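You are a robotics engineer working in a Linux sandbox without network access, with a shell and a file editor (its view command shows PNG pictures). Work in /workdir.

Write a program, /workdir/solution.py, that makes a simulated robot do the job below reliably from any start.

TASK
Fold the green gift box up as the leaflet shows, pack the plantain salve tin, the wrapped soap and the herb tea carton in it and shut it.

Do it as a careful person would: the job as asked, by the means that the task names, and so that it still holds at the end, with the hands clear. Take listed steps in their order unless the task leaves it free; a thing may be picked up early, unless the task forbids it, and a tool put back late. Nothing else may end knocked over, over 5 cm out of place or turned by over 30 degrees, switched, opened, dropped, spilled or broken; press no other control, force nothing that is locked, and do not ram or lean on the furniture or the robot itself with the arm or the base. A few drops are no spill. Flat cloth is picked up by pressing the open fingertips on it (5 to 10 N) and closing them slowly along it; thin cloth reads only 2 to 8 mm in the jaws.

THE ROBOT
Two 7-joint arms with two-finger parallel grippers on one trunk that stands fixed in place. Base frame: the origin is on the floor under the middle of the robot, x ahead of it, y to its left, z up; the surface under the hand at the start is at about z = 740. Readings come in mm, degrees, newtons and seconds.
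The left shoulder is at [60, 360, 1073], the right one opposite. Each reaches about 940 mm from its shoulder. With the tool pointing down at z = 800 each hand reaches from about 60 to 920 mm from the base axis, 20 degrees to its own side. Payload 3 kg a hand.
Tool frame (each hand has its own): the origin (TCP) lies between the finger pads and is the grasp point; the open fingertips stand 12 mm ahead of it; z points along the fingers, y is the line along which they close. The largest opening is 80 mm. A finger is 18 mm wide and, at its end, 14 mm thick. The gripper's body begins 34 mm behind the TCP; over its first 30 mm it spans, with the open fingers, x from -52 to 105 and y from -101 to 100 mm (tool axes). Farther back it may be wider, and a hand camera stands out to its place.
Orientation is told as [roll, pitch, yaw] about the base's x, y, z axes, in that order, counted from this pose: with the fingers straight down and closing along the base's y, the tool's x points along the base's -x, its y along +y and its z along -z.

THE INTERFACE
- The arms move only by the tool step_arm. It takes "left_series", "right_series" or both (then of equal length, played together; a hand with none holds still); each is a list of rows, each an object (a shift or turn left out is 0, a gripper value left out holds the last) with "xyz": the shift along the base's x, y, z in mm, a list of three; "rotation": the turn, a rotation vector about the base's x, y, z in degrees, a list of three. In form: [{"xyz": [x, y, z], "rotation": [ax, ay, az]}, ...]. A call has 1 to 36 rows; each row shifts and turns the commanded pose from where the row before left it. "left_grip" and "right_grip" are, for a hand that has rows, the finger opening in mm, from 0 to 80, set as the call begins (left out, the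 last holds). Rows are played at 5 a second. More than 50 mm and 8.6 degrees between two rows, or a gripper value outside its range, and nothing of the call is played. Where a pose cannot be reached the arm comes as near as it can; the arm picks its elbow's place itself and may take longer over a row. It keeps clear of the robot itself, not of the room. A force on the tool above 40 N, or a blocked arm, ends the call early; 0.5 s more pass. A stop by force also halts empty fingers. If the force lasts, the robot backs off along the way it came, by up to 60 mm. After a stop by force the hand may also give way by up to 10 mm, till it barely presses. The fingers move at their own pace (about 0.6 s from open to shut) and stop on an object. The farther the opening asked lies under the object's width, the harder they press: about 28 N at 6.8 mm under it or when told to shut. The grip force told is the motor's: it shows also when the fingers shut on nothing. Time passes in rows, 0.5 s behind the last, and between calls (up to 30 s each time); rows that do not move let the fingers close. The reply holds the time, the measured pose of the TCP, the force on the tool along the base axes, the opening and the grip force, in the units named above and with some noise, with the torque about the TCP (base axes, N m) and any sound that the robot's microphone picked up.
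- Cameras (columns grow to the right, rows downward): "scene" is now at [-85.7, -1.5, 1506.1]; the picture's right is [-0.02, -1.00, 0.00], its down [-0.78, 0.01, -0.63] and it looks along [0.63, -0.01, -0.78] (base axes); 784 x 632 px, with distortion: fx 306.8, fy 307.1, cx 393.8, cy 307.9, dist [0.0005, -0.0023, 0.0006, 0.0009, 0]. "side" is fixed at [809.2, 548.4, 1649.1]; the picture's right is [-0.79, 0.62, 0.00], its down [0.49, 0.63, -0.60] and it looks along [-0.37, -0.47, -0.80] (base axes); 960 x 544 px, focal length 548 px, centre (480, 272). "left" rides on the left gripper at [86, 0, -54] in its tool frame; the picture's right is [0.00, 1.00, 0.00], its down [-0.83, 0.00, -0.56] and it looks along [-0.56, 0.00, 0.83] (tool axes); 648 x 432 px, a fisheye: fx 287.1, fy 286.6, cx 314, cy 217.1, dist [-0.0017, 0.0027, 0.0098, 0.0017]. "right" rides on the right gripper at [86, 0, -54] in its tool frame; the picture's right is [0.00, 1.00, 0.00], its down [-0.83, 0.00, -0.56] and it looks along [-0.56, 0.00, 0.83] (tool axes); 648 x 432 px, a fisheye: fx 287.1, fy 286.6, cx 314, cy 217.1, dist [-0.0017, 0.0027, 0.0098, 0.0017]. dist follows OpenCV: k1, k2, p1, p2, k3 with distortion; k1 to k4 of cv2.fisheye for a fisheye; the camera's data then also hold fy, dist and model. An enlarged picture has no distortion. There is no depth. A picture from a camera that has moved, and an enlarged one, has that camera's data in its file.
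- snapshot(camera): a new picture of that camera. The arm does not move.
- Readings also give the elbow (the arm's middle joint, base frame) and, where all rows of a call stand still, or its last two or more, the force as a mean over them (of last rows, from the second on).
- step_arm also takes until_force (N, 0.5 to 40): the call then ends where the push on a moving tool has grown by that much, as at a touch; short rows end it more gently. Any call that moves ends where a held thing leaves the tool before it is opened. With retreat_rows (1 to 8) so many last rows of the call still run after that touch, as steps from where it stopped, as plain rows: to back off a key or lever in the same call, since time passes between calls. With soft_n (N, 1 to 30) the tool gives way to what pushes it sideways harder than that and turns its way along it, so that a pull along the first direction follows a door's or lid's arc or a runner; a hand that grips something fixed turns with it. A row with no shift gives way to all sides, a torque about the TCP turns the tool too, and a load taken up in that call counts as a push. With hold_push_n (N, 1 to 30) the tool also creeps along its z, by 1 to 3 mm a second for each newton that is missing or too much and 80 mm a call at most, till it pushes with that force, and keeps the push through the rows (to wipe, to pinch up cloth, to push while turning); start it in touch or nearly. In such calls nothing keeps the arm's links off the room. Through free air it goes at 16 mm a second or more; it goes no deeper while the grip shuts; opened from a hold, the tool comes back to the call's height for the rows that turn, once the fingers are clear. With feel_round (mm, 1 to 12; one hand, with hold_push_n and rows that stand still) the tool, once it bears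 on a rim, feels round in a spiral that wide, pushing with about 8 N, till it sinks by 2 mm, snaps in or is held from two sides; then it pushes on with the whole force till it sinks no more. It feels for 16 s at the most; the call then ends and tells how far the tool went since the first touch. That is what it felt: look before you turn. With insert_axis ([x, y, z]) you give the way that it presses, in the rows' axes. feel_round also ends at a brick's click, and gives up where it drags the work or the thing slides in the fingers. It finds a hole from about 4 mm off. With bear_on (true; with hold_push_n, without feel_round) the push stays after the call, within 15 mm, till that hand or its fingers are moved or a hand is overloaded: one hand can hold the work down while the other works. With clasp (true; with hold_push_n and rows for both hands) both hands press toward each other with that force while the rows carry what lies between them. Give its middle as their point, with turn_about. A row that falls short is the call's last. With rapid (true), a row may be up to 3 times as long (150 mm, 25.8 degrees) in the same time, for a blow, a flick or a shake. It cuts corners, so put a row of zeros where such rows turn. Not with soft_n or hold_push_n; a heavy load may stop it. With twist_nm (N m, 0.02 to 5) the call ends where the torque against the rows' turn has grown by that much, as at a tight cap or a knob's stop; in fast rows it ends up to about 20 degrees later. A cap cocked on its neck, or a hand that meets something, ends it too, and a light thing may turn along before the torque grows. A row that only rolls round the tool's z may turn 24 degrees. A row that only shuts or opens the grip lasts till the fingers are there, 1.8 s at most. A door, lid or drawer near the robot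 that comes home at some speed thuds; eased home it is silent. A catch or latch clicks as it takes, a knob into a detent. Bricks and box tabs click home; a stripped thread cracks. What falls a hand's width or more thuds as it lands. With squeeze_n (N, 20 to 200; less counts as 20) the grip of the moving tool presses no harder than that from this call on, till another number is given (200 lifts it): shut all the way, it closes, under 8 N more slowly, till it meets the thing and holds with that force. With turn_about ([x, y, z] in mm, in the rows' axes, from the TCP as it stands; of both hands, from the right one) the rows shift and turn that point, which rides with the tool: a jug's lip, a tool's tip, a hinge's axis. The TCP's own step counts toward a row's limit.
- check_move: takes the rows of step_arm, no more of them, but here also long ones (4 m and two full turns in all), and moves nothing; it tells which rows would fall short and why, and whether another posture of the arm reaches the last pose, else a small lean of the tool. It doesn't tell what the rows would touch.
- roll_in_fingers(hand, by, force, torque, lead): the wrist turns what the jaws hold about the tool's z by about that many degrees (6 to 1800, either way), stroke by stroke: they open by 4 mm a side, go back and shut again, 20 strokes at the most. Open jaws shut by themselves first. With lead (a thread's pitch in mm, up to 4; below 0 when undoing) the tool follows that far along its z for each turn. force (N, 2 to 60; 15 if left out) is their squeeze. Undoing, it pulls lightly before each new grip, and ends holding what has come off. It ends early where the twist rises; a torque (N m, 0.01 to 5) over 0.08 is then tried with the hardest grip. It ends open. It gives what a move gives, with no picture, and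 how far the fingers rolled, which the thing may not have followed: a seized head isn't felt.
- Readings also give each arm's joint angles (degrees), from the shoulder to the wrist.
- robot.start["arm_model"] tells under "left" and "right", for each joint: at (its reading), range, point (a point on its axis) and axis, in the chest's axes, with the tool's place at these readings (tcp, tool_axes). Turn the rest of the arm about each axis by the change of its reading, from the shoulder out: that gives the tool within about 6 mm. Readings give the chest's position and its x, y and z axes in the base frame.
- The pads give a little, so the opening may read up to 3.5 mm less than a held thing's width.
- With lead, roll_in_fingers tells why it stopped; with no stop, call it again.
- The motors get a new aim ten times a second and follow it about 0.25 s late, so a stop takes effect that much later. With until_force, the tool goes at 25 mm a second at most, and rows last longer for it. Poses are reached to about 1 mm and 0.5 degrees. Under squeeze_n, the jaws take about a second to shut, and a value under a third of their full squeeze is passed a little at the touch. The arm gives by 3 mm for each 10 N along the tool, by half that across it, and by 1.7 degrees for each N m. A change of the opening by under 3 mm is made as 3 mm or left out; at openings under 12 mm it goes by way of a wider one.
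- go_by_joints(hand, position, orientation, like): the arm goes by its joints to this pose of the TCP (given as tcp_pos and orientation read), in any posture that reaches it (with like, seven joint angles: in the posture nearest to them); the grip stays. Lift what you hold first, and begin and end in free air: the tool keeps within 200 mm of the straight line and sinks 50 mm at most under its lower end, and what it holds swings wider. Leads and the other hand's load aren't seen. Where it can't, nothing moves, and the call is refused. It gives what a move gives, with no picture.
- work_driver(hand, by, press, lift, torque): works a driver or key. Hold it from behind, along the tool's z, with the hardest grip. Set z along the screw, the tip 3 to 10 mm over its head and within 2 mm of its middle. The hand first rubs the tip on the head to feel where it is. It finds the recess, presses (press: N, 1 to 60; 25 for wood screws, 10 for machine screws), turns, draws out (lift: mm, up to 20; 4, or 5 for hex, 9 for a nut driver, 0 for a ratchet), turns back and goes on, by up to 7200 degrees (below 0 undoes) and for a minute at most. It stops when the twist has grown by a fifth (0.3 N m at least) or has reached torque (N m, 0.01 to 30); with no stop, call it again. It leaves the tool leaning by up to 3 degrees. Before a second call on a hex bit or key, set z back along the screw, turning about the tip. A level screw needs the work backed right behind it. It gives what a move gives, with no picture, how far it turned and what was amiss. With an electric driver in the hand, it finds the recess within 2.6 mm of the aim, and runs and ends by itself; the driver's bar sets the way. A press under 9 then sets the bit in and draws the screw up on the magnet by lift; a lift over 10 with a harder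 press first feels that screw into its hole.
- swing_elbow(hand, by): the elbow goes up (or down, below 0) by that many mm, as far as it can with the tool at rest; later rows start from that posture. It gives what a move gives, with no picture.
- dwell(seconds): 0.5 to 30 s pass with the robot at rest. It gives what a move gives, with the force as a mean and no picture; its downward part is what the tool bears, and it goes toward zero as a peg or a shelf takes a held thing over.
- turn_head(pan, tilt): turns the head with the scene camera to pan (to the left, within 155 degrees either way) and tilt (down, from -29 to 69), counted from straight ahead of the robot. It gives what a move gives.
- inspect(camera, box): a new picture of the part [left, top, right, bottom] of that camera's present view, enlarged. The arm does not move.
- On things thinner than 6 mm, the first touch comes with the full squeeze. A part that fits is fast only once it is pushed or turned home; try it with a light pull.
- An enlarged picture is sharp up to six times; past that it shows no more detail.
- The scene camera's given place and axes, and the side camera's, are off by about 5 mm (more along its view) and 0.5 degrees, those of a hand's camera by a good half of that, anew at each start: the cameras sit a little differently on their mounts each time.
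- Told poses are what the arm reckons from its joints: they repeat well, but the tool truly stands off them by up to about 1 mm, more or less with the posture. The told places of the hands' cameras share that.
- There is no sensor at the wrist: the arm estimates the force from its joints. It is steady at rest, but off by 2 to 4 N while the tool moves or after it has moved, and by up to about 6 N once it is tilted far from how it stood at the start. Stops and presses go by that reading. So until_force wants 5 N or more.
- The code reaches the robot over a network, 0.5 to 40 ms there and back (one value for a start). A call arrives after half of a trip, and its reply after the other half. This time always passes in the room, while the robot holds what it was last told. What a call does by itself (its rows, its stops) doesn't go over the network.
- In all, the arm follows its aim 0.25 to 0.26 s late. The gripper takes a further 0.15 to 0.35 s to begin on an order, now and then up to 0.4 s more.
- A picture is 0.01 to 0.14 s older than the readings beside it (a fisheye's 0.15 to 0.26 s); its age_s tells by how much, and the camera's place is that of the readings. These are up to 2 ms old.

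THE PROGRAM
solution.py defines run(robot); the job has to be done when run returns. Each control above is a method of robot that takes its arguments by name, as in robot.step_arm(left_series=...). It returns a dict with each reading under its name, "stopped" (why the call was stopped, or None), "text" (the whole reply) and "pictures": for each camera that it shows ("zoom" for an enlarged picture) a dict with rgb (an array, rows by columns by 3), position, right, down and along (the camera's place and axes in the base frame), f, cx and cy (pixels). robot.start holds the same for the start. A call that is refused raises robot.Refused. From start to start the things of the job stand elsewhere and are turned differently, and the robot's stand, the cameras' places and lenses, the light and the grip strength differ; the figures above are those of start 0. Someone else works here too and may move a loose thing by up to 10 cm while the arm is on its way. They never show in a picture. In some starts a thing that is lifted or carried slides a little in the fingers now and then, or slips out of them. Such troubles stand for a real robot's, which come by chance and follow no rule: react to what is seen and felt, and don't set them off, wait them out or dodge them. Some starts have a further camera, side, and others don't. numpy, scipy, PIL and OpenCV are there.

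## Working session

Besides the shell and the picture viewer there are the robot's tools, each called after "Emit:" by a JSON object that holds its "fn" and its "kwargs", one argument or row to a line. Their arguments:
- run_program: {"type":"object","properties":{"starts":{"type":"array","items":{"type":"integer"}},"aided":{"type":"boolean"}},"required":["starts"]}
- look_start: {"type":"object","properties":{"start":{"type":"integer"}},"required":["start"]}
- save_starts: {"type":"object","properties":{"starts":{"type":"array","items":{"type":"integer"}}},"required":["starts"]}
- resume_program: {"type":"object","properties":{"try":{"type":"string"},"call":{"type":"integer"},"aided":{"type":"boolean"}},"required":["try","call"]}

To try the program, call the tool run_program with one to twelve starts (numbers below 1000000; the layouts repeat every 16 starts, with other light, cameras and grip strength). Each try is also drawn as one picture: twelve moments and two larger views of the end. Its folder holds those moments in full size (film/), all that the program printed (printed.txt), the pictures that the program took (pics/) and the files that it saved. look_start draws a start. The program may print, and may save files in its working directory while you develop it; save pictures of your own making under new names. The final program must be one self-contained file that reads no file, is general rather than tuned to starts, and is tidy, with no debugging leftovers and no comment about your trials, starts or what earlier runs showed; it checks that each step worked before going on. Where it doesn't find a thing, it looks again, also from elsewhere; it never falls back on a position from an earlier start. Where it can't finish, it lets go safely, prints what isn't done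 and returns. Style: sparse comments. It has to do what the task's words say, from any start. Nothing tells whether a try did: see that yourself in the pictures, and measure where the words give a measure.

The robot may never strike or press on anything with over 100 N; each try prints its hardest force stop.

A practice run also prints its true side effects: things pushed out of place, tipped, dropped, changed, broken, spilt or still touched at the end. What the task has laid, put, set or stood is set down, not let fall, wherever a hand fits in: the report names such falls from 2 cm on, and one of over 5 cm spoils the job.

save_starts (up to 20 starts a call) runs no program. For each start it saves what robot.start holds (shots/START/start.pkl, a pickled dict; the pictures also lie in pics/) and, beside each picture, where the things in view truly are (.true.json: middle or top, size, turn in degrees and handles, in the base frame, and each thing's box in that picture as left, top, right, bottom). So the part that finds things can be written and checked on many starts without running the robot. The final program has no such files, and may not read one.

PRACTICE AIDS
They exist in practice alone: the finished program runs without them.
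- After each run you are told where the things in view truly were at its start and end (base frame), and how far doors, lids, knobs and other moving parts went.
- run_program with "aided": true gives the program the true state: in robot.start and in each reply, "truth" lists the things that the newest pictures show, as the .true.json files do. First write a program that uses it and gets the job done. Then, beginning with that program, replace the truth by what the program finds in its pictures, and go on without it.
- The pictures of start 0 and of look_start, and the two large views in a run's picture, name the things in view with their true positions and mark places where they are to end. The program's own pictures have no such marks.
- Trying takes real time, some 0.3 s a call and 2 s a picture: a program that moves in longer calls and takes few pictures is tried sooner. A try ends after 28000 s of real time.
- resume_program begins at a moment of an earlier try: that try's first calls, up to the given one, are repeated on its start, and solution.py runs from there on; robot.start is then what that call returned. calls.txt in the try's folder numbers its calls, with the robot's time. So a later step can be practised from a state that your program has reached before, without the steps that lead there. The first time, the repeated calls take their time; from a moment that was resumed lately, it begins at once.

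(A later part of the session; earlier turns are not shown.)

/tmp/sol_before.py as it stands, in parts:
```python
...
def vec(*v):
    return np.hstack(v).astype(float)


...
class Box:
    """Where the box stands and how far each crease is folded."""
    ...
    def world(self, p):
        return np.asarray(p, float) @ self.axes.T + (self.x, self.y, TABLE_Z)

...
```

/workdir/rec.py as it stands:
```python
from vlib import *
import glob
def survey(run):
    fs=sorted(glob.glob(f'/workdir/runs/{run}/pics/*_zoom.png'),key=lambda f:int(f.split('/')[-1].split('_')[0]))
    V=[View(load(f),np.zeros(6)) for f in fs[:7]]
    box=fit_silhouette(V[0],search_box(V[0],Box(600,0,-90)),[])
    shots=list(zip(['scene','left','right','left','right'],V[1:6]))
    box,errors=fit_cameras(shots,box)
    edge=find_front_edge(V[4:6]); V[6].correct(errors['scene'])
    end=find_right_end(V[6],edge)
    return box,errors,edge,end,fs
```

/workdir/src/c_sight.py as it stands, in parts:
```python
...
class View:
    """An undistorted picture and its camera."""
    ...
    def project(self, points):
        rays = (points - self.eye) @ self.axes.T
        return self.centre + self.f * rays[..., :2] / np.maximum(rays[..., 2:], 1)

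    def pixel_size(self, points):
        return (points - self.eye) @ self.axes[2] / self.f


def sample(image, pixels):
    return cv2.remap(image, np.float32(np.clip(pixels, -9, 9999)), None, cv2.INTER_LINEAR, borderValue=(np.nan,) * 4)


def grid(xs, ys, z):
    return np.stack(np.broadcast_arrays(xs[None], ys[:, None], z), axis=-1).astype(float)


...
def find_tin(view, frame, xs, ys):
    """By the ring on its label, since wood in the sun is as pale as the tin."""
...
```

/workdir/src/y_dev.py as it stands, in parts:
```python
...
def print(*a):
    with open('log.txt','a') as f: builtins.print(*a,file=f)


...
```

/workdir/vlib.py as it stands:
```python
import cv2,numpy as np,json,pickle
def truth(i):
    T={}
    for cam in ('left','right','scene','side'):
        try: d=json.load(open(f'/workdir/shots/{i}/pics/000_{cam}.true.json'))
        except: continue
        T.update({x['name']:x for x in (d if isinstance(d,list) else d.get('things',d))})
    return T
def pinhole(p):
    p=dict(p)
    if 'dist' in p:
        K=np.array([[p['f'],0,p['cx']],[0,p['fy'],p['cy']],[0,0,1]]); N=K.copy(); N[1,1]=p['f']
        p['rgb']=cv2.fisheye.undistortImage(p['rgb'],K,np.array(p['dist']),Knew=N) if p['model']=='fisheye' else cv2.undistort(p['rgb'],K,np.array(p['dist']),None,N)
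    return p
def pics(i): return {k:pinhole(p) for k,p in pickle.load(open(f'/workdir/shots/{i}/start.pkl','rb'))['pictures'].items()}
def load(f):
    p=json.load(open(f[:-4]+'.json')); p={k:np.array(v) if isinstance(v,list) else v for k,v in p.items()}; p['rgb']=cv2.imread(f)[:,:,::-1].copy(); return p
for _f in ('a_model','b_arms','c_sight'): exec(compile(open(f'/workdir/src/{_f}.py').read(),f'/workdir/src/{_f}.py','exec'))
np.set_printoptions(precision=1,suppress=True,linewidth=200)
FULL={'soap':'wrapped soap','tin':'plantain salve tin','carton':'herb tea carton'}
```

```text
truly, at the end (base frame, mm): green gift box middle [521.0, -1.0, 742.0], turned -90.0 degrees; plantain salve tin middle [517.0, -1.0, 752.0], turned -160.0 degrees; green gift box inside top [525.0, -1.0, 743.0], turned -90.0 degrees; wrapped soap middle [522.0, 47.0, 752.0], turned -2.0 degrees; herb tea carton middle [527.0, -50.0, 753.0], turned 3.0 degrees; green gift box right wall top middle [521.0, -92.0, 798.0], turned to 94.8 degrees (shut 90.0, open 0.0); green gift box left wall top middle [521.0, 89.0, 798.0], turned to 94.9 degrees (shut 90.0, open 0.0); green gift box right outer wall middle [521.0, -95.0, 770.0], turned to 89.6 degrees (shut 90.0, open 0.0); green gift box right front ear middle [491.0, -92.0, 769.0], turned to 89.4 degrees (shut 90.0, open 0.0); green gift box left outer wall middle [521.0, 92.0, 770.0], turned to 89.6 degrees (shut 90.0, open 0.0); green gift box left front ear middle [491.0, 89.0, 769.0], turned to 89.4 degrees (shut 90.0, open 0.0); green gift box right inner wall middle [521.0, -88.0, 770.0], turned to 84.9 degrees (shut 90.0, open 0.0); green gift box right lid wing middle [522.0, -83.0, 776.0], turned to 92.6 degrees (shut 90.0, open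 0.0); green gift box left inner wall middle [521.0, 85.0, 770.0], turned to 85.1 degrees (shut 90.0, open 0.0); green gift box right back ear middle [550.0, -91.0, 768.0], turned to 89.5 degrees (shut 90.0, open 0.0); green gift box left back ear middle [549.0, 89.0, 768.0], turned to 89.5 degrees (shut 90.0, open 0.0)
truly, parts that move: green gift box right lid wing turns from 90 (shut) to 0 (open) degrees: 0 at the start, 0 to 158.5 on the way, 92.6 at the end; green gift box tuck flap turns from 90 (shut) to 0 (open) degrees: -0 at the start, -0 to 110.3 on the way, 88.3 at the end; green gift box lid turns from 90 (shut) to 0 (open) degrees: -0 at the start, -0 to 91.3 on the way, 91.3 at the end; green gift box left inner wall turns from 90 (shut) to 0 (open) degrees: 0 at the start, 0 to 107.7 on the way, 85.1 at the end; green gift box right back ear turns from 90 (shut) to 0 (open) degrees: 0 at the start, -27.8 to 130.2 on the way, 89.5 at the end; green gift box left wall top turns from 90 (shut) to 0 (open) degrees: 0 at the start, 0 to 99.4 on the way, 94.9 at the end; green gift box left outer wall turns from 90 (shut) to 0 (open) degrees: -0 at the start, -0.5 to 90.4 on the way, 89.6 at the end; green gift box left back ear turns from 90 (shut) to 0 (open) degrees: 0 at the start, -27.8 to 138 on the way, 89.5 at the end
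The box is folded, packed and shut.

start 125: the program ran to its end; ended at 1019 s after 564 calls; force stops 0; side effects: none; picture: runs/103_start125/film.png
truly, at the start (base frame, mm): green gift box middle [505.0, -92.0, 741.0], turned -52.0 degrees; plantain salve tin middle [573.0, 215.0, 749.0], turned 123.0 degrees; green gift box inside top [508.0, -90.0, 743.0], turned -52.0 degrees; wrapped soap middle [699.0, 197.0, 749.0], turned -63.0 degrees; herb tea carton middle [424.0, -301.0, 749.0], turned 173.0 degrees; gift box leaflet middle [830.0, -240.0, 873.0], turned -108.0 degrees; green gift box right inner wall middle [619.0, -238.0, 741.0], turned to 0.0 degrees (shut 90.0, open 0.0); green gift box right wall top middle [600.0, -213.0, 741.0], turned to 0.0 degrees (shut 90.0, open 0.0); green gift box right outer wall middle [580.0, -188.0, 741.0], turned to -0.0 degrees (shut 90.0, open 0.0); green gift box left lid wing middle [567.0, 88.0, 741.0], turned to 0.0 degrees (shut 90.0, open 0.0); green gift box right back ear middle [637.0, -132.0, 741.0], turned to 0.0 degrees (shut 90.0, open 0.0); green gift box right front ear middle [512.0, -230.0, 741.0], turned to -0.0 degrees (shut 90.0, open 0.0); green gift box left back ear middle [497.0, 45.0, 741.0], turned to 0.0 degrees (shut 90.0, open 0.0); green gift box right lid wing middle [695.0, -73.0, 741.0], turned to 0.0 degrees (shut 90.0, open 0.0); green gift box left inner wall middle [390.0, 53.0, 741.0], turned to 0.0 degrees (shut 90.0, open 0.0); green gift box left wall top middle [409.0, 28.0, 741.0], turned to 0.0 degrees (shut 90.0, open 0.0)
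truly, at the end (base frame, mm): green gift box middle [440.0, -12.0, 741.0], turned -100.0 degrees; plantain salve tin middle [437.0, -10.0, 752.0], turned 121.0 degrees; green gift box inside top [444.0, -13.0, 743.0], turned -100.0 degrees; wrapped soap middle [450.0, 36.0, 752.0], turned -14.0 degrees; herb tea carton middle [435.0, -62.0, 752.0], turned 173.0 degrees; green gift box right wall top middle [425.0, -101.0, 798.0], turned to 93.7 degrees (shut 90.0, open 0.0); green gift box right back ear middle [453.0, -106.0, 768.0], turned to 89.5 degrees (shut 90.0, open 0.0); green gift box right outer wall middle [424.0, -104.0, 770.0], turned to 89.5 degrees (shut 90.0, open 0.0); green gift box left wall top middle [456.0, 77.0, 798.0], turned to 94.8 degrees (shut 90.0, open 0.0); green gift box right inner wall middle [425.0, -97.0, 770.0], turned to 85.6 degrees (shut 90.0, open 0.0); green gift box right lid wing middle [427.0, -91.0, 776.0], turned to 96.0 degrees (shut 90.0, open 0.0); green gift box right front ear middle [395.0, -95.0, 769.0], turned to 89.4 degrees (shut 90.0, open 0.0); green gift box left outer wall middle [456.0, 80.0, 770.0], turned to 89.5 degrees (shut 90.0, open 0.0); green gift box left front ear middle [426.0, 82.0, 769.0], turned to 89.4 degrees (shut 90.0, open 0.0); green gift box left inner wall middle [455.0, 73.0, 770.0], turned to 84.8 degrees (shut 90.0, open 0.0); green gift box left back ear middle [484.0, 72.0, 768.0], turned to 89.5 degrees (shut 90.0, open 0.0)
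truly, parts that move: green gift box right inner wall turns from 90 (shut) to 0 (open) degrees: 0 at the start, 0 to 110.4 on the way, 85.6 at the end; green gift box right wall top turns from 90 (shut) to 0 (open) degrees: 0 at the start, 0 to 95 on the way, 93.7 at the end; green gift box right outer wall turns from 90 (shut) to 0 (open) degrees: -0 at the start, -0 to 90.4 on the way, 89.5 at the end; green gift box left lid wing turns from 90 (shut) to 0 (open) degrees: 0 at the start, 0 to 163.2 on the way, 97.3 at the end; green gift box right back ear turns from 90 (shut) to 0 (open) degrees: 0 at the start, -27.5 to 137 on the way, 89.5 at the end; green gift box right front ear turns from 90 (shut) to 0 (open) degrees: -0 at the start, -13.1 to 132.4 on the way, 89.4 at the end; green gift box left back ear turns from 90 (shut) to 0 (open) degrees: 0 at the start, -27.5 to 139.6 on the way, 89.5 at the end; green gift box right lid wing turns from 90 (shut) to 0 (open) degrees: 0 at the start, 0 to 161.2 on the way, 96 at the end
The box is folded, packed and shut.

start 126: the program ran to its end; ended at 978 s after 549 calls; force stops 2, the hardest at 40 N; side effects: none; picture: runs/103_start126/film.png
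truly, at the start (base frame, mm): green gift box middle [547.0, -97.0, 741.0], turned -109.0 degrees; plantain salve tin middle [524.0, 192.0, 749.0], turned 2.0 degrees; green gift box inside top [551.0, -98.0, 743.0], turned -109.0 degrees; wrapped soap middle [680.0, 127.0, 749.0], turned 22.0 degrees; herb tea carton middle [584.0, -406.0, 749.0], turned 92.0 degrees; green gift box left front ear middle [509.0, 36.0, 741.0], turned to -0.0 degrees (shut 90.0, open 0.0); green gift box right inner wall middle [485.0, -272.0, 741.0], turned to 0.0 degrees (shut 90.0, open 0.0); green gift box left inner wall middle [609.0, 77.0, 741.0], turned to 0.0 degrees (shut 90.0, open 0.0); green gift box right wall top middle [495.0, -242.0, 741.0], turned to 0.0 degrees (shut 90.0, open 0.0); green gift box left wall top middle [598.0, 48.0, 741.0], turned to 0.0 degrees (shut 90.0, open 0.0); green gift box right outer wall middle [506.0, -212.0, 741.0], turned to -0.0 degrees (shut 90.0, open 0.0); green gift box left outer wall middle [587.0, 18.0, 741.0], turned to -0.0 degrees (shut 90.0, open 0.0); green gift box right back ear middle [584.0, -230.0, 741.0], turned to 0.0 degrees (shut 90.0, open 0.0); green gift box right front ear middle [434.0, -177.0, 741.0], turned to -0.0 degrees (shut 90.0, open 0.0); green gift box right lid wing middle [664.0, -248.0, 741.0], turned to 0.0 degrees (shut 90.0, open 0.0); green gift box front wall middle [471.0, -70.0, 741.0], turned to 0.0 degrees (shut 90.0, open 0.0)
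truly, at the end (base frame, mm): green gift box middle [443.0, -6.0, 742.0], turned -94.0 degrees; plantain salve tin middle [440.0, -6.0, 752.0], turned 3.0 degrees; green gift box inside top [447.0, -6.0, 743.0], turned -94.0 degrees; wrapped soap middle [450.0, 45.0, 752.0], turned -8.0 degrees; herb tea carton middle [440.0, -57.0, 753.0], turned -2.0 degrees; green gift box right wall top middle [437.0, -96.0, 798.0], turned to 93.9 degrees (shut 90.0, open 0.0); green gift box left wall top middle [450.0, 84.0, 798.0], turned to 94.8 degrees (shut 90.0, open 0.0); green gift box right back ear middle [465.0, -98.0, 768.0], turned to 89.5 degrees (shut 90.0, open 0.0); green gift box right outer wall middle [436.0, -99.0, 770.0], turned to 89.5 degrees (shut 90.0, open 0.0); green gift box right inner wall middle [437.0, -92.0, 770.0], turned to 85.4 degrees (shut 90.0, open 0.0); green gift box right lid wing middle [438.0, -86.0, 776.0], turned to 94.4 degrees (shut 90.0, open 0.0); green gift box left outer wall middle [451.0, 88.0, 770.0], turned to 89.5 degrees (shut 90.0, open 0.0); green gift box right front ear middle [407.0, -93.0, 769.0], turned to 89.4 degrees (shut 90.0, open 0.0); green gift box left back ear middle [479.0, 82.0, 768.0], turned to 89.5 degrees (shut 90.0, open 0.0); green gift box left front ear middle [420.0, 87.0, 769.0], turned to 89.4 degrees (shut 90.0, open 0.0); green gift box left inner wall middle [450.0, 81.0, 770.0], turned to 84.5 degrees (shut 90.0, open 0.0)
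truly, parts that move: green gift box left front ear turns from 90 (shut) to 0 (open) degrees: -0 at the start, -13.9 to 133.1 on the way, 89.4 at the end; green gift box right inner wall turns from 90 (shut) to 0 (open) degrees: 0 at the start, -0.1 to 109.8 on the way, 85.4 at the end; green gift box left inner wall turns from 90 (shut) to 0 (open) degrees: 0 at the start, 0 to 106.8 on the way, 84.5 at the end; green gift box right wall top turns from 90 (shut) to 0 (open) degrees: 0 at the start, -0.2 to 95 on the way, 93.9 at the end; green gift box left wall top turns from 90 (shut) to 0 (open) degrees: 0 at the start, 0 to 99.5 on the way, 94.8 at the end; green gift box right outer wall turns from 90 (shut) to 0 (open) degrees: -0 at the start, -0 to 90.4 on the way, 89.5 at the end; green gift box left outer wall turns from 90 (shut) to 0 (open) degrees: -0 at the start, -0.2 to 90.4 on the way, 89.5 at the end; green gift box right back ear turns from 90 (shut) to 0 (open) degrees: 0 at the start, -26 to 139 on the way, 89.5 at the end
The box is folded, packed and shut.

start 127: the program ran to its end; ended at 1065 s after 614 calls; force stops 1, the hardest at 40 N; side effects: none; picture: runs/103_start127/film.png
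truly, at the start (base frame, mm): green gift box middle [611.0, -10.0, 741.0], turned -89.0 degrees; plantain salve tin middle [721.0, 208.0, 749.0], turned -94.0 degrees; green gift box inside top [615.0, -10.0, 743.0], turned -89.0 degrees; wrapped soap middle [591.0, 286.0, 749.0], turned 25.0 degrees; herb tea carton middle [736.0, -393.0, 749.0], turned -177.0 degrees; green gift box right inner wall middle [615.0, -195.0, 741.0], turned to 0.0 degrees (shut 90.0, open 0.0); green gift box right front ear middle [534.0, -125.0, 741.0], turned to -0.0 degrees (shut 90.0, open 0.0); green gift box right wall top middle [614.0, -164.0, 741.0], turned to 0.0 degrees (shut 90.0, open 0.0); green gift box right outer wall middle [613.0, -132.0, 741.0], turned to -0.0 degrees (shut 90.0, open 0.0); green gift box right back ear middle [693.0, -122.0, 741.0], turned to 0.0 degrees (shut 90.0, open 0.0); green gift box front wall middle [530.0, -12.0, 741.0], turned to -0.0 degrees (shut 90.0, open 0.0); green gift box left inner wall middle [607.0, 175.0, 741.0], turned to 0.0 degrees (shut 90.0, open 0.0); green gift box left wall top middle [608.0, 143.0, 741.0], turned to 0.0 degrees (shut 90.0, open 0.0); green gift box left outer wall middle [608.0, 112.0, 741.0], turned to -0.0 degrees (shut 90.0, open 0.0); green gift box left front ear middle [529.0, 101.0, 741.0], turned to -0.0 degrees (shut 90.0, open 0.0); green gift box back wall middle [692.0, -9.0, 741.0], turned to -0.0 degrees (shut 90.0, open 0.0)
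truly, at the end (base frame, mm): green gift box middle [588.0, -6.0, 742.0], turned -97.0 degrees; plantain salve tin middle [585.0, -5.0, 752.0], turned -98.0 degrees; green gift box inside top [592.0, -6.0, 743.0], turned -97.0 degrees; wrapped soap middle [596.0, 43.0, 752.0], turned -9.0 degrees; herb tea carton middle [585.0, -55.0, 753.0], turned 176.0 degrees; green gift box right wall top middle [577.0, -95.0, 798.0], turned to 93.7 degrees (shut 90.0, open 0.0); green gift box right front ear middle [547.0, -92.0, 769.0], turned to 89.4 degrees (shut 90.0, open 0.0); green gift box right outer wall middle [577.0, -99.0, 770.0], turned to 89.5 degrees (shut 90.0, open 0.0); green gift box left wall top middle [598.0, 84.0, 798.0], turned to 94.9 degrees (shut 90.0, open 0.0); green gift box right inner wall middle [577.0, -92.0, 770.0], turned to 85.5 degrees (shut 90.0, open 0.0); green gift box right lid wing middle [579.0, -86.0, 776.0], turned to 94.5 degrees (shut 90.0, open 0.0); green gift box left front ear middle [568.0, 87.0, 769.0], turned to 89.4 degrees (shut 90.0, open 0.0); green gift box right back ear middle [606.0, -99.0, 768.0], turned to 89.5 degrees (shut 90.0, open 0.0); green gift box left outer wall middle [599.0, 87.0, 770.0], turned to 89.5 degrees (shut 90.0, open 0.0); green gift box left inner wall middle [598.0, 80.0, 770.0], turned to 84.5 degrees (shut 90.0, open 0.0); green gift box left lid wing middle [598.0, 74.0, 776.0], turned to 95.4 degrees (shut 90.0, open 0.0)
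truly, parts that move: green gift box right inner wall turns from 90 (shut) to 0 (open) degrees: 0 at the start, -0.1 to 116.1 on the way, 85.5 at the end; green gift box right front ear turns from 90 (shut) to 0 (open) degrees: -0 at the start, -6.2 to 130.8 on the way, 89.4 at the end; green gift box right wall top turns from 90 (shut) to 0 (open) degrees: 0 at the start, -0.1 to 95 on the way, 93.7 at the end; green gift box right outer wall turns from 90 (shut) to 0 (open) degrees: -0 at the start, -0 to 90.5 on the way, 89.5 at the end; green gift box right back ear turns from 90 (shut) to 0 (open) degrees: 0 at the start, -23.6 to 129.2 on the way, 89.5 at the end; green gift box front wall turns from 90 (shut) to 0 (open) degrees: -0 at the start, -0 to 137.7 on the way, 89.2 at the end; green gift box left inner wall turns from 90 (shut) to 0 (open) degrees: 0 at the start, 0 to 106.8 on the way, 84.5 at the end; green gift box left wall top turns from 90 (shut) to 0 (open) degrees: 0 at the start, 0 to 99.5 on the way, 94.9 at the end
set_aside: the soap is not in the fingers
set_aside: the fingers do not get down beside the soap
The box is folded, packed and shut.

start 128: the program ran to its end; ended at 918 s after 499 calls; force stops 1, the hardest at 40 N; side effects: none; picture: runs/103_start128/film.png
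truly, at the start (base frame, mm): green gift box middle [545.0, -32.0, 741.0], turned -144.0 degrees; plantain salve tin middle [485.0, 407.0, 749.0], turned -113.0 degrees; green gift box inside top [547.0, -35.0, 743.0], turned -144.0 degrees; wrapped soap middle [626.0, 228.0, 749.0], turned -72.0 degrees; herb tea carton middle [502.0, -347.0, 749.0], turned -119.0 degrees; green gift box lid middle [640.0, -162.0, 741.0], turned to -0.0 degrees (shut 90.0, open 0.0); green gift box tuck flap middle [685.0, -223.0, 741.0], turned to -0.0 degrees (shut 90.0, open 0.0); green gift box back wall middle [593.0, -98.0, 741.0], turned to -0.0 degrees (shut 90.0, open 0.0); green gift box right lid wing middle [557.0, -223.0, 741.0], turned to 0.0 degrees (shut 90.0, open 0.0); green gift box left lid wing middle [723.0, -101.0, 741.0], turned to 0.0 degrees (shut 90.0, open 0.0); green gift box right back ear middle [501.0, -163.0, 741.0], turned to 0.0 degrees (shut 90.0, open 0.0); green gift box left back ear middle [683.0, -30.0, 741.0], turned to 0.0 degrees (shut 90.0, open 0.0); green gift box right outer wall middle [447.0, -104.0, 741.0], turned to -0.0 degrees (shut 90.0, open 0.0); green gift box left outer wall middle [644.0, 40.0, 741.0], turned to -0.0 degrees (shut 90.0, open 0.0); green gift box left front ear middle [589.0, 99.0, 741.0], turned to -0.0 degrees (shut 90.0, open 0.0); green gift box right wall top middle [421.0, -123.0, 741.0], turned to 0.0 degrees (shut 90.0, open 0.0)
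truly, at the end (base frame, mm): green gift box middle [446.0, -1.0, 742.0], turned -90.0 degrees; plantain salve tin middle [444.0, -2.0, 752.0], turned -113.0 degrees; green gift box inside top [450.0, -1.0, 743.0], turned -90.0 degrees; wrapped soap middle [449.0, 50.0, 752.0], turned -2.0 degrees; herb tea carton middle [449.0, -54.0, 753.0], turned -178.0 degrees; green gift box right wall top middle [446.0, -92.0, 798.0], turned to 94.9 degrees (shut 90.0, open 0.0); green gift box left wall top middle [446.0, 89.0, 798.0], turned to 95.0 degrees (shut 90.0, open 0.0); green gift box right outer wall middle [446.0, -95.0, 770.0], turned to 89.6 degrees (shut 90.0, open 0.0); green gift box left outer wall middle [446.0, 92.0, 770.0], turned to 89.6 degrees (shut 90.0, open 0.0); green gift box right back ear middle [475.0, -91.0, 768.0], turned to 89.5 degrees (shut 90.0, open 0.0); green gift box left back ear middle [475.0, 89.0, 768.0], turned to 89.5 degrees (shut 90.0, open 0.0); green gift box right inner wall middle [446.0, -88.0, 770.0], turned to 85.3 degrees (shut 90.0, open 0.0); green gift box right front ear middle [416.0, -91.0, 769.0], turned to 89.5 degrees (shut 90.0, open 0.0); green gift box right lid wing middle [447.0, -81.0, 776.0], turned to 95.1 degrees (shut 90.0, open 0.0); green gift box left inner wall middle [446.0, 85.0, 770.0], turned to 85.2 degrees (shut 90.0, open 0.0); green gift box left front ear middle [416.0, 89.0, 769.0], turned to 89.5 degrees (shut 90.0, open 0.0)
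truly, parts that move: green gift box lid turns from 90 (shut) to 0 (open) degrees: -0 at the start, -0 to 91.3 on the way, 91.3 at the end; green gift box tuck flap turns from 90 (shut) to 0 (open) degrees: -0 at the start, -0 to 109.8 on the way, 88.3 at the end; green gift box back wall turns from 90 (shut) to 0 (open) degrees: -0 at the start, -0 to 147.4 on the way, 91.3 at the end; green gift box right lid wing turns from 90 (shut) to 0 (open) degrees: 0 at the start, 0 to 159.6 on the way, 95.1 at the end; green gift box left lid wing turns from 90 (shut) to 0 (open) degrees: 0 at the start, 0 to 164.3 on the way, 97.2 at the end; green gift box right back ear turns from 90 (shut) to 0 (open) degrees: 0 at the start, -26.7 to 138.2 on the way, 89.5 at the end; green gift box left back ear turns from 90 (shut) to 0 (open) degrees: 0 at the start, -26.7 to 139.3 on the way, 89.5 at the end; green gift box right outer wall turns from 90 (shut) to 0 (open) degrees: -0 at the start, -0 to 90.4 on the way, 89.6 at the end
The box is folded, packed and shut.

start 129: the program ran to its end; ended at 972 s after 546 calls; force stops 0; side effects: none; picture: runs/103_start129/film.png
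truly, at the start (base frame, mm): green gift box middle [547.0, 6.0, 741.0], turned -105.0 degrees; plantain salve tin middle [741.0, 162.0, 749.0], turned -49.0 degrees; green gift box inside top [551.0, 4.0, 743.0], turned -105.0 degrees; wrapped soap middle [513.0, 235.0, 749.0], turned -78.0 degrees; herb tea carton middle [658.0, -290.0, 749.0], turned 67.0 degrees; green gift box left inner wall middle [596.0, 184.0, 741.0], turned to 0.0 degrees (shut 90.0, open 0.0); green gift box left wall top middle [587.0, 154.0, 741.0], turned to 0.0 degrees (shut 90.0, open 0.0); green gift box left outer wall middle [579.0, 123.0, 741.0], turned to -0.0 degrees (shut 90.0, open 0.0); green gift box left back ear middle [653.0, 93.0, 741.0], turned to 0.0 degrees (shut 90.0, open 0.0); green gift box left front ear middle [500.0, 135.0, 741.0], turned to -0.0 degrees (shut 90.0, open 0.0); green gift box right inner wall middle [498.0, -173.0, 741.0], turned to 0.0 degrees (shut 90.0, open 0.0); green gift box right wall top middle [506.0, -143.0, 741.0], turned to 0.0 degrees (shut 90.0, open 0.0); green gift box left lid wing middle [729.0, 62.0, 741.0], turned to 0.0 degrees (shut 90.0, open 0.0); green gift box right outer wall middle [514.0, -112.0, 741.0], turned to -0.0 degrees (shut 90.0, open 0.0); green gift box right back ear middle [594.0, -124.0, 741.0], turned to 0.0 degrees (shut 90.0, open 0.0); green gift box right front ear middle [440.0, -82.0, 741.0], turned to -0.0 degrees (shut 90.0, open 0.0)
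truly, at the end (base frame, mm): green gift box middle [449.0, -7.0, 742.0], turned -94.0 degrees; plantain salve tin middle [447.0, -7.0, 752.0], turned -49.0 degrees; green gift box inside top [453.0, -7.0, 743.0], turned -94.0 degrees; wrapped soap middle [454.0, 44.0, 752.0], turned -7.0 degrees; herb tea carton middle [448.0, -57.0, 752.0], turned -1.0 degrees; green gift box right wall top middle [442.0, -97.0, 798.0], turned to 93.8 degrees (shut 90.0, open 0.0); green gift box left wall top middle [455.0, 83.0, 798.0], turned to 94.8 degrees (shut 90.0, open 0.0); green gift box right outer wall middle [442.0, -100.0, 770.0], turned to 89.5 degrees (shut 90.0, open 0.0); green gift box right back ear middle [471.0, -99.0, 768.0], turned to 89.5 degrees (shut 90.0, open 0.0); green gift box right inner wall middle [443.0, -93.0, 770.0], turned to 85.5 degrees (shut 90.0, open 0.0); green gift box right lid wing middle [444.0, -87.0, 776.0], turned to 95.0 degrees (shut 90.0, open 0.0); green gift box right front ear middle [413.0, -95.0, 769.0], turned to 89.4 degrees (shut 90.0, open 0.0); green gift box left outer wall middle [455.0, 86.0, 770.0], turned to 89.6 degrees (shut 90.0, open 0.0); green gift box left back ear middle [484.0, 81.0, 768.0], turned to 89.5 degrees (shut 90.0, open 0.0); green gift box left front ear middle [425.0, 85.0, 769.0], turned to 89.4 degrees (shut 90.0, open 0.0); green gift box left inner wall middle [455.0, 79.0, 770.0], turned to 84.9 degrees (shut 90.0, open 0.0)
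truly, parts that move: green gift box left inner wall turns from 90 (shut) to 0 (open) degrees: 0 at the start, 0 to 109 on the way, 84.9 at the end; green gift box left wall top turns from 90 (shut) to 0 (open) degrees: 0 at the start, 0 to 99.4 on the way, 94.8 at the end; green gift box left outer wall turns from 90 (shut) to 0 (open) degrees: -0 at the start, -0.7 to 90.4 on the way, 89.6 at the end; green gift box left back ear turns from 90 (shut) to 0 (open) degrees: 0 at the start, -27.8 to 138.5 on the way, 89.5 at the end; green gift box left front ear turns from 90 (shut) to 0 (open) degrees: -0 at the start, -14.6 to 131.8 on the way, 89.4 at the end; green gift box right inner wall turns from 90 (shut) to 0 (open) degrees: 0 at the start, -0.1 to 112 on the way, 85.5 at the end; green gift box right wall top turns from 90 (shut) to 0 (open) degrees: 0 at the start, -0.2 to 95 on the way, 93.8 at the end; green gift box left lid wing turns from 90 (shut) to 0 (open) degrees: 0 at the start, 0 to 161.6 on the way, 95.4 at the end
The box is folded, packed and shut.

start 130: the program ran to its end; ended at 1029 s after 566 calls; force stops 1, the hardest at 53 N; side effects: none; picture: runs/103_start130/film.png
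truly, at the start (base frame, mm): green gift box middle [501.0, 62.0, 741.0], turned -70.0 degrees; plantain salve tin middle [428.0, 348.0, 749.0], turned 88.0 degrees; green gift box inside top [505.0, 63.0, 743.0], turned -70.0 degrees; wrapped soap middle [782.0, 353.0, 749.0], turned -129.0 degrees; herb tea carton middle [710.0, -170.0, 749.0], turned 58.0 degrees; green gift box right front ear middle [465.0, -71.0, 741.0], turned to -0.0 degrees (shut 90.0, open 0.0); green gift box right outer wall middle [543.0, -53.0, 741.0], turned to -0.0 degrees (shut 90.0, open 0.0); green gift box right wall top middle [553.0, -82.0, 741.0], turned to 0.0 degrees (shut 90.0, open 0.0); green gift box right inner wall middle [564.0, -112.0, 741.0], turned to 0.0 degrees (shut 90.0, open 0.0); green gift box front wall middle [425.0, 34.0, 741.0], turned to -0.0 degrees (shut 90.0, open 0.0); green gift box right back ear middle [614.0, -17.0, 741.0], turned to 0.0 degrees (shut 90.0, open 0.0); green gift box back wall middle [577.0, 90.0, 741.0], turned to -0.0 degrees (shut 90.0, open 0.0); green gift box left inner wall middle [437.0, 236.0, 741.0], turned to 0.0 degrees (shut 90.0, open 0.0); green gift box left wall top middle [448.0, 207.0, 741.0], turned to 0.0 degrees (shut 90.0, open 0.0); green gift box left back ear middle [537.0, 195.0, 741.0], turned to 0.0 degrees (shut 90.0, open 0.0); green gift box right lid wing middle [687.0, 21.0, 741.0], turned to 0.0 degrees (shut 90.0, open 0.0)
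truly, at the end (base frame, mm): green gift box middle [445.0, 51.0, 741.0], turned -90.0 degrees; plantain salve tin middle [442.0, 52.0, 752.0], turned 84.0 degrees; green gift box inside top [449.0, 51.0, 743.0], turned -90.0 degrees; wrapped soap middle [447.0, 100.0, 752.0], turned 177.0 degrees; herb tea carton middle [447.0, 1.0, 752.0], turned 2.0 degrees; green gift box left wall top middle [445.0, 141.0, 798.0], turned to 94.3 degrees (shut 90.0, open 0.0); green gift box left outer wall middle [445.0, 145.0, 770.0], turned to 89.5 degrees (shut 90.0, open 0.0); green gift box left back ear middle [474.0, 141.0, 768.0], turned to 89.5 degrees (shut 90.0, open 0.0); green gift box left inner wall middle [445.0, 138.0, 770.0], turned to 85.0 degrees (shut 90.0, open 0.0); green gift box left lid wing middle [446.0, 131.0, 776.0], turned to 95.6 degrees (shut 90.0, open 0.0); green gift box left front ear middle [415.0, 141.0, 769.0], turned to 89.4 degrees (shut 90.0, open 0.0); green gift box lid middle [445.0, 51.0, 796.0], turned to 91.3 degrees (shut 90.0, open 0.0); green gift box right wall top middle [445.0, -39.0, 798.0], turned to 94.1 degrees (shut 90.0, open 0.0); green gift box back wall middle [497.0, 51.0, 770.0], turned to 91.3 degrees (shut 90.0, open 0.0); green gift box tuck flap middle [395.0, 51.0, 769.0], turned to 88.3 degrees (shut 90.0, open 0.0); green gift box front wall middle [392.0, 51.0, 770.0], turned to 89.1 degrees (shut 90.0, open 0.0)
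truly, parts that move: green gift box right front ear turns from 90 (shut) to 0 (open) degrees: -0 at the start, -19.5 to 134 on the way, 89.5 at the end; green gift box right outer wall turns from 90 (shut) to 0 (open) degrees: -0 at the start, -0 to 90.4 on the way, 89.5 at the end; green gift box right wall top turns from 90 (shut) to 0 (open) degrees: 0 at the start, -0.2 to 95.1 on the way, 94.1 at the end; green gift box right inner wall turns from 90 (shut) to 0 (open) degrees: 0 at the start, -0.1 to 109.7 on the way, 85.1 at the end; green gift box front wall turns from 90 (shut) to 0 (open) degrees: -0 at the start, -0 to 143.3 on the way, 89.1 at the end; green gift box right back ear turns from 90 (shut) to 0 (open) degrees: 0 at the start, -27.8 to 138.4 on the way, 89.5 at the end; green gift box back wall turns from 90 (shut) to 0 (open) degrees: -0 at the start, -0 to 148.1 on the way, 91.3 at the end; green gift box left inner wall turns from 90 (shut) to 0 (open) degrees: 0 at the start, 0 to 107 on the way, 85 at the end
The box is folded, packed and shut.

start 131: the program ran to its end; ended at 148 s after 148 calls; force stops 0; side effects: none; picture: runs/103_start131/film.png
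truly, at the start (base frame, mm): green gift box middle [644.0, 37.0, 741.0], turned 161.0 degrees; plantain salve tin middle [717.0, 247.0, 749.0], turned -151.0 degrees; green gift box inside top [643.0, 34.0, 743.0], turned 161.0 degrees; wrapped soap middle [510.0, 221.0, 749.0], turned 127.0 degrees; herb tea carton middle [749.0, -297.0, 749.0], turned 168.0 degrees; green gift box right front ear middle [564.0, 150.0, 741.0], turned to -0.0 degrees (shut 90.0, open 0.0); green gift box right wall top middle [499.0, 88.0, 741.0], turned to 0.0 degrees (shut 90.0, open 0.0); green gift box front wall middle [671.0, 114.0, 741.0], turned to 0.0 degrees (shut 90.0, open 0.0); green gift box right outer wall middle [529.0, 78.0, 741.0], turned to -0.0 degrees (shut 90.0, open 0.0); green gift box tuck flap middle [567.0, -186.0, 741.0], turned to -0.0 degrees (shut 90.0, open 0.0); green gift box right inner wall middle [470.0, 98.0, 741.0], turned to 0.0 degrees (shut 90.0, open 0.0); green gift box lid middle [592.0, -114.0, 741.0], turned to -0.0 degrees (shut 90.0, open 0.0); green gift box left lid wing middle [688.0, -148.0, 741.0], turned to 0.0 degrees (shut 90.0, open 0.0); green gift box right lid wing middle [494.0, -81.0, 741.0], turned to 0.0 degrees (shut 90.0, open 0.0); green gift box back wall middle [618.0, -39.0, 741.0], turned to -0.0 degrees (shut 90.0, open 0.0); green gift box left back ear middle [725.0, -75.0, 741.0], turned to 0.0 degrees (shut 90.0, open 0.0)
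truly, at the end (base frame, mm): green gift box middle [644.0, 37.0, 741.0], turned 161.0 degrees; plantain salve tin middle [717.0, 247.0, 749.0], turned -151.0 degrees; green gift box inside top [643.0, 34.0, 743.0], turned 161.0 degrees; wrapped soap middle [510.0, 221.0, 749.0], turned 127.0 degrees; herb tea carton middle [749.0, -297.0, 749.0], turned 168.0 degrees; green gift box tuck flap middle [567.0, -186.0, 741.0], turned to -0.0 degrees (shut 90.0, open 0.0); green gift box right front ear middle [564.0, 150.0, 741.0], turned to -0.0 degrees (shut 90.0, open 0.0); green gift box right inner wall middle [470.0, 98.0, 741.0], turned to 0.0 degrees (shut 90.0, open 0.0); green gift box lid middle [592.0, -114.0, 741.0], turned to -0.0 degrees (shut 90.0, open 0.0); green gift box right wall top middle [499.0, 88.0, 741.0], turned to 0.0 degrees (shut 90.0, open 0.0); green gift box right lid wing middle [494.0, -81.0, 741.0], turned to 0.0 degrees (shut 90.0, open 0.0); green gift box left lid wing middle [688.0, -148.0, 741.0], turned to 0.0 degrees (shut 90.0, open 0.0); green gift box right outer wall middle [529.0, 78.0, 741.0], turned to -0.0 degrees (shut 90.0, open 0.0); green gift box front wall middle [671.0, 114.0, 741.0], turned to 0.0 degrees (shut 90.0, open 0.0)
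truly, parts that move: green gift box right front ear turns from 90 (shut) to 0 (open) degrees: -0 at the start, -0 to -0 on the way, -0 at the end; green gift box right wall top turns from 90 (shut) to 0 (open) degrees: 0 at the start, 0 to 0 on the way, 0 at the end; green gift box front wall turns from 90 (shut) to 0 (open) degrees: 0 at the start, 0 to 0 on the way, 0 at the end; green gift box right outer wall turns from 90 (shut) to 0 (open) degrees: -0 at the start, -0 to -0 on the way, -0 at the end; green gift box tuck flap turns from 90 (shut) to 0 (open) degrees: -0 at the start, -0 to -0 on the way, -0 at the end; green gift box right inner wall turns from 90 (shut) to 0 (open) degrees: 0 at the start, 0 to 0 on the way, 0 at the end; green gift box lid turns from 90 (shut) to 0 (open) degrees: -0 at the start, -0 to -0 on the way, -0 at the end; green gift box left lid wing turns from 90 (shut) to 0 (open) degrees: 0 at the start, 0 to 0 on the way, 0 at the end
front_wall: the tin is not to be seen
front_wall: the tin is not to be seen
front_wall: the tin is not to be seen
front_wall: the tin is not to be seen
Stopped: front_wall does not leave the card folded. Not done: fold the box up, pack the goods, shut the lid

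start 132: the program ran to its end; ended at 1036 s after 584 calls; force stops 2, the hardest at 40 N; side effects: none; picture: runs/103_start132/film.png
truly, at the start (base frame, mm): green gift box middle [524.0, -90.0, 741.0], turned 156.0 degrees; plantain salve tin middle [463.0, 211.0, 749.0], turned -179.0 degrees; green gift box inside top [522.0, -94.0, 743.0], turned 156.0 degrees; wrapped soap middle [519.0, 111.0, 749.0], turned 121.0 degrees; herb tea carton middle [640.0, -494.0, 749.0], turned -4.0 degrees; green gift box right front ear middle [452.0, 28.0, 741.0], turned to -0.0 degrees (shut 90.0, open 0.0); green gift box left lid wing middle [553.0, -279.0, 741.0], turned to 0.0 degrees (shut 90.0, open 0.0); green gift box front wall middle [556.0, -17.0, 741.0], turned to 0.0 degrees (shut 90.0, open 0.0); green gift box tuck flap middle [429.0, -307.0, 741.0], turned to -0.0 degrees (shut 90.0, open 0.0); green gift box right outer wall middle [412.0, -42.0, 741.0], turned to -0.0 degrees (shut 90.0, open 0.0); green gift box right wall top middle [383.0, -29.0, 741.0], turned to -0.0 degrees (shut 90.0, open 0.0); green gift box right inner wall middle [354.0, -16.0, 741.0], turned to -0.0 degrees (shut 90.0, open 0.0); green gift box lid middle [459.0, -237.0, 741.0], turned to -0.0 degrees (shut 90.0, open 0.0); green gift box left back ear middle [595.0, -209.0, 741.0], turned to 0.0 degrees (shut 90.0, open 0.0); green gift box right back ear middle [388.0, -118.0, 741.0], turned to 0.0 degrees (shut 90.0, open 0.0); green gift box back wall middle [491.0, -165.0, 741.0], turned to -0.0 degrees (shut 90.0, open 0.0)
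truly, at the end (base frame, mm): green gift box middle [445.0, -15.0, 742.0], turned -99.0 degrees; plantain salve tin middle [443.0, -13.0, 752.0], turned 179.0 degrees; green gift box inside top [449.0, -15.0, 743.0], turned -99.0 degrees; wrapped soap middle [460.0, 33.0, 752.0], turned 165.0 degrees; herb tea carton middle [439.0, -65.0, 753.0], turned -7.0 degrees; green gift box right wall top middle [430.0, -104.0, 798.0], turned to 93.7 degrees (shut 90.0, open 0.0); green gift box right back ear middle [459.0, -108.0, 768.0], turned to 89.5 degrees (shut 90.0, open 0.0); green gift box right outer wall middle [430.0, -107.0, 770.0], turned to 89.5 degrees (shut 90.0, open 0.0); green gift box right inner wall middle [431.0, -100.0, 770.0], turned to 85.6 degrees (shut 90.0, open 0.0); green gift box right lid wing middle [433.0, -94.0, 776.0], turned to 94.4 degrees (shut 90.0, open 0.0); green gift box left wall top middle [459.0, 74.0, 798.0], turned to 94.9 degrees (shut 90.0, open 0.0); green gift box right front ear middle [401.0, -99.0, 769.0], turned to 89.4 degrees (shut 90.0, open 0.0); green gift box left outer wall middle [459.0, 78.0, 770.0], turned to 89.6 degrees (shut 90.0, open 0.0); green gift box left front ear middle [429.0, 79.0, 769.0], turned to 89.4 degrees (shut 90.0, open 0.0); green gift box left inner wall middle [458.0, 71.0, 770.0], turned to 85.2 degrees (shut 90.0, open 0.0); green gift box left back ear middle [487.0, 70.0, 768.0], turned to 89.5 degrees (shut 90.0, open 0.0)
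truly, parts that move: green gift box right front ear turns from 90 (shut) to 0 (open) degrees: -0 at the start, -14.6 to 137.5 on the way, 89.4 at the end; green gift box left lid wing turns from 90 (shut) to 0 (open) degrees: 0 at the start, -0.1 to 159.6 on the way, 95.1 at the end; green gift box front wall turns from 90 (shut) to 0 (open) degrees: 0 at the start, 0 to 141.8 on the way, 89.1 at the end; green gift box tuck flap turns from 90 (shut) to 0 (open) degrees: -0 at the start, -0 to 113.4 on the way, 88.3 at the end; green gift box right outer wall turns from 90 (shut) to 0 (open) degrees: -0 at the start, -0 to 90.5 on the way, 89.5 at the end; green gift box right wall top turns from 90 (shut) to 0 (open) degrees: -0 at the start, -0.1 to 95 on the way, 93.7 at the end; green gift box right inner wall turns from 90 (shut) to 0 (open) degrees: -0 at the start, -0.1 to 115.8 on the way, 85.6 at the end; green gift box lid turns from 90 (shut) to 0 (open) degrees: -0 at the start, -0 to 91.3 on the way, 91.3 at the end
stow: a move was cut short: stopped in row 4 (left hand): the held thing left the tool; the commanded pose is now the measured one
The box is folded, packed and shut.

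start 133: the program ran to its end; ended at 1054 s after 609 calls; force stops 2, the hardest at 54 N; side effects: none; picture: runs/103_start133/film.png
truly, at the start (base frame, mm): green gift box middle [497.0, 36.0, 741.0], turned -107.0 degrees; plantain salve tin middle [661.0, 233.0, 749.0], turned 105.0 degrees; green gift box inside top [501.0, 35.0, 743.0], turned -107.0 degrees; wrapped soap middle [765.0, 247.0, 749.0], turned -108.0 degrees; herb tea carton middle [661.0, -198.0, 749.0], turned 42.0 degrees; green gift box right inner wall middle [444.0, -141.0, 741.0], turned to 0.0 degrees (shut 90.0, open 0.0); green gift box right wall top middle [453.0, -111.0, 741.0], turned to 0.0 degrees (shut 90.0, open 0.0); green gift box right back ear middle [541.0, -95.0, 741.0], turned to 0.0 degrees (shut 90.0, open 0.0); green gift box right outer wall middle [462.0, -81.0, 741.0], turned to -0.0 degrees (shut 90.0, open 0.0); green gift box right lid wing middle [622.0, -109.0, 741.0], turned to 0.0 degrees (shut 90.0, open 0.0); green gift box right front ear middle [389.0, -49.0, 741.0], turned to -0.0 degrees (shut 90.0, open 0.0); green gift box back wall middle [575.0, 13.0, 741.0], turned to -0.0 degrees (shut 90.0, open 0.0); green gift box lid middle [651.0, -10.0, 741.0], turned to -0.0 degrees (shut 90.0, open 0.0); green gift box front wall middle [420.0, 60.0, 741.0], turned to -0.0 degrees (shut 90.0, open 0.0); green gift box tuck flap middle [723.0, -32.0, 741.0], turned to -0.0 degrees (shut 90.0, open 0.0); green gift box left back ear middle [606.0, 121.0, 741.0], turned to 0.0 degrees (shut 90.0, open 0.0)
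truly, at the end (base frame, mm): green gift box middle [448.0, 3.0, 742.0], turned -86.0 degrees; plantain salve tin middle [446.0, 3.0, 752.0], turned 104.0 degrees; green gift box inside top [452.0, 4.0, 743.0], turned -86.0 degrees; wrapped soap middle [449.0, 51.0, 752.0], turned -180.0 degrees; herb tea carton middle [454.0, -47.0, 753.0], turned 7.0 degrees; green gift box left wall top middle [441.0, 93.0, 798.0], turned to 94.9 degrees (shut 90.0, open 0.0); green gift box right wall top middle [455.0, -87.0, 798.0], turned to 93.9 degrees (shut 90.0, open 0.0); green gift box left outer wall middle [441.0, 97.0, 770.0], turned to 89.5 degrees (shut 90.0, open 0.0); green gift box left back ear middle [470.0, 95.0, 768.0], turned to 89.5 degrees (shut 90.0, open 0.0); green gift box right outer wall middle [455.0, -90.0, 770.0], turned to 89.5 degrees (shut 90.0, open 0.0); green gift box left inner wall middle [442.0, 90.0, 770.0], turned to 84.7 degrees (shut 90.0, open 0.0); green gift box left lid wing middle [443.0, 82.0, 776.0], turned to 97.2 degrees (shut 90.0, open 0.0); green gift box right front ear middle [425.0, -89.0, 769.0], turned to 89.4 degrees (shut 90.0, open 0.0); green gift box right back ear middle [484.0, -85.0, 768.0], turned to 89.5 degrees (shut 90.0, open 0.0); green gift box left front ear middle [412.0, 91.0, 769.0], turned to 89.4 degrees (shut 90.0, open 0.0); green gift box right inner wall middle [454.0, -83.0, 770.0], turned to 85.4 degrees (shut 90.0, open 0.0)
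truly, parts that move: green gift box right inner wall turns from 90 (shut) to 0 (open) degrees: 0 at the start, -0.1 to 111.6 on the way, 85.4 at the end; green gift box right wall top turns from 90 (shut) to 0 (open) degrees: 0 at the start, -0.1 to 95 on the way, 93.9 at the end; green gift box right back ear turns from 90 (shut) to 0 (open) degrees: 0 at the start, -27.8 to 139.6 on the way, 89.5 at the end; green gift box right outer wall turns from 90 (shut) to 0 (open) degrees: -0 at the start, -0 to 90.4 on the way, 89.5 at the end; green gift box right lid wing turns from 90 (shut) to 0 (open) degrees: 0 at the start, 0 to 159.9 on the way, 92.8 at the end; green gift box right front ear turns from 90 (shut) to 0 (open) degrees: -0 at the start, -19 to 130.2 on the way, 89.4 at the end; green gift box back wall turns from 90 (shut) to 0 (open) degrees: -0 at the start, -0 to 148 on the way, 91.2 at the end; green gift box lid turns from 90 (shut) to 0 (open) degrees: -0 at the start, -0.4 to 91.3 on the way, 91.3 at the end
stow: a move was cut short: stopped in row 2 (left hand): the held thing left the tool; the commanded pose is now the measured one
stow: a move was cut short: stopped in row 1 (left hand): the held thing left the tool; the commanded pose is now the measured one
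The box is folded, packed and shut.
```

```bash
cd /workdir && cat > t131.py <<'E'
from rec import *
box,errors,edge,end,fs=survey('103_start131')
print(box.x,box.y,box.yaw,edge.x,edge.yaw,end,errors)
T=vec(717,247,758)
xs, ys = np.arange(-650, end + 30, 3.0), np.arange(-15, 520, 3.0)
ims=[]
for f in fs[8:16]:
    p=load(f); cam='scene' if p['position'][2]>1300 else 'left' if p['position'][1]>0 else 'right'
    v=View(p,errors[cam]); s,spot,_=find_tin(v,edge,xs,ys)
    s2,spot2,_=find_tin(v,Box(717,247,-90),np.arange(-30,30,2.),np.arange(-30,30,2.))
    print(f[-12:],cam,round(s,2),spot,round(s2,2),spot2,v.project(T),round(v.pixel_size(T),2))
    c=sample(np.float32(p['rgb'][...,::-1]),v.project(Box(717,247,-90).world(grid(np.arange(-50,50,.33),np.arange(50,-50,-.33),18))))
    if np.isfinite(c[150,150]).all(): ims.append(np.uint8(np.nan_to_num(c)))
a=cv2.imread(fs[8]); a=cv2.resize(a,None,fx=304/a.shape[0],fy=304/a.shape[0])
cv2.imwrite('v/t131.png',np.hstack([a[:304]]+ims))
E
python3 t131.py
```

```text
644.3638051074589 36.8350463195569 160.617042890324 434.5165450586027 -90.5 501.0 {'left': array([ 2.3,  0.8, -3.4,  0.4, -0.2, -0.1]), 'right': array([-0.4,  1.3, -0.7,  0.1, -0. , -0.1]), 'scene': array([-2. ,  1.9,  3.5,  0.1,  0. , -0.1])}
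021_zoom.png scene 0.3 [717.2 250.5 740. ] 0.3 [717.  250.5 740. ] [262.7 271.8] 1.62
022_zoom.png scene 0.3 [717.2 250.5 740. ] 0.3 [717.  250.5 740. ] [262.7 271.8] 1.62
023_zoom.png scene 0.3 [716.7 250.5 740. ] 0.3 [716.5 250.5 740. ] [262.7 271.8] 1.62
024_zoom.png scene 0.34 [714.2 249.1 740. ] 0.33 [719.5 250.  740. ] [580.1 220.9] 0.73
025_zoom.png scene 0.27 [715.6 241.1 740. ] 0.26 [715.5 241.  740. ] [ -1.6 209.5] 0.69
026_zoom.png scene 0.29 [ 763.9 -296.4  740. ] 0.0 [687. 277. 740.] [-525.2  214.2] 0.73
029_zoom.png left 0.3 [717.7 251.  740. ] 0.33 [687. 277. 740.] [262.1 487.7] 1.41
033_zoom.png left 0.34 [718.7 251.  740. ] 0.33 [719. 251. 740.] [245.6 387. ] 1.1
```

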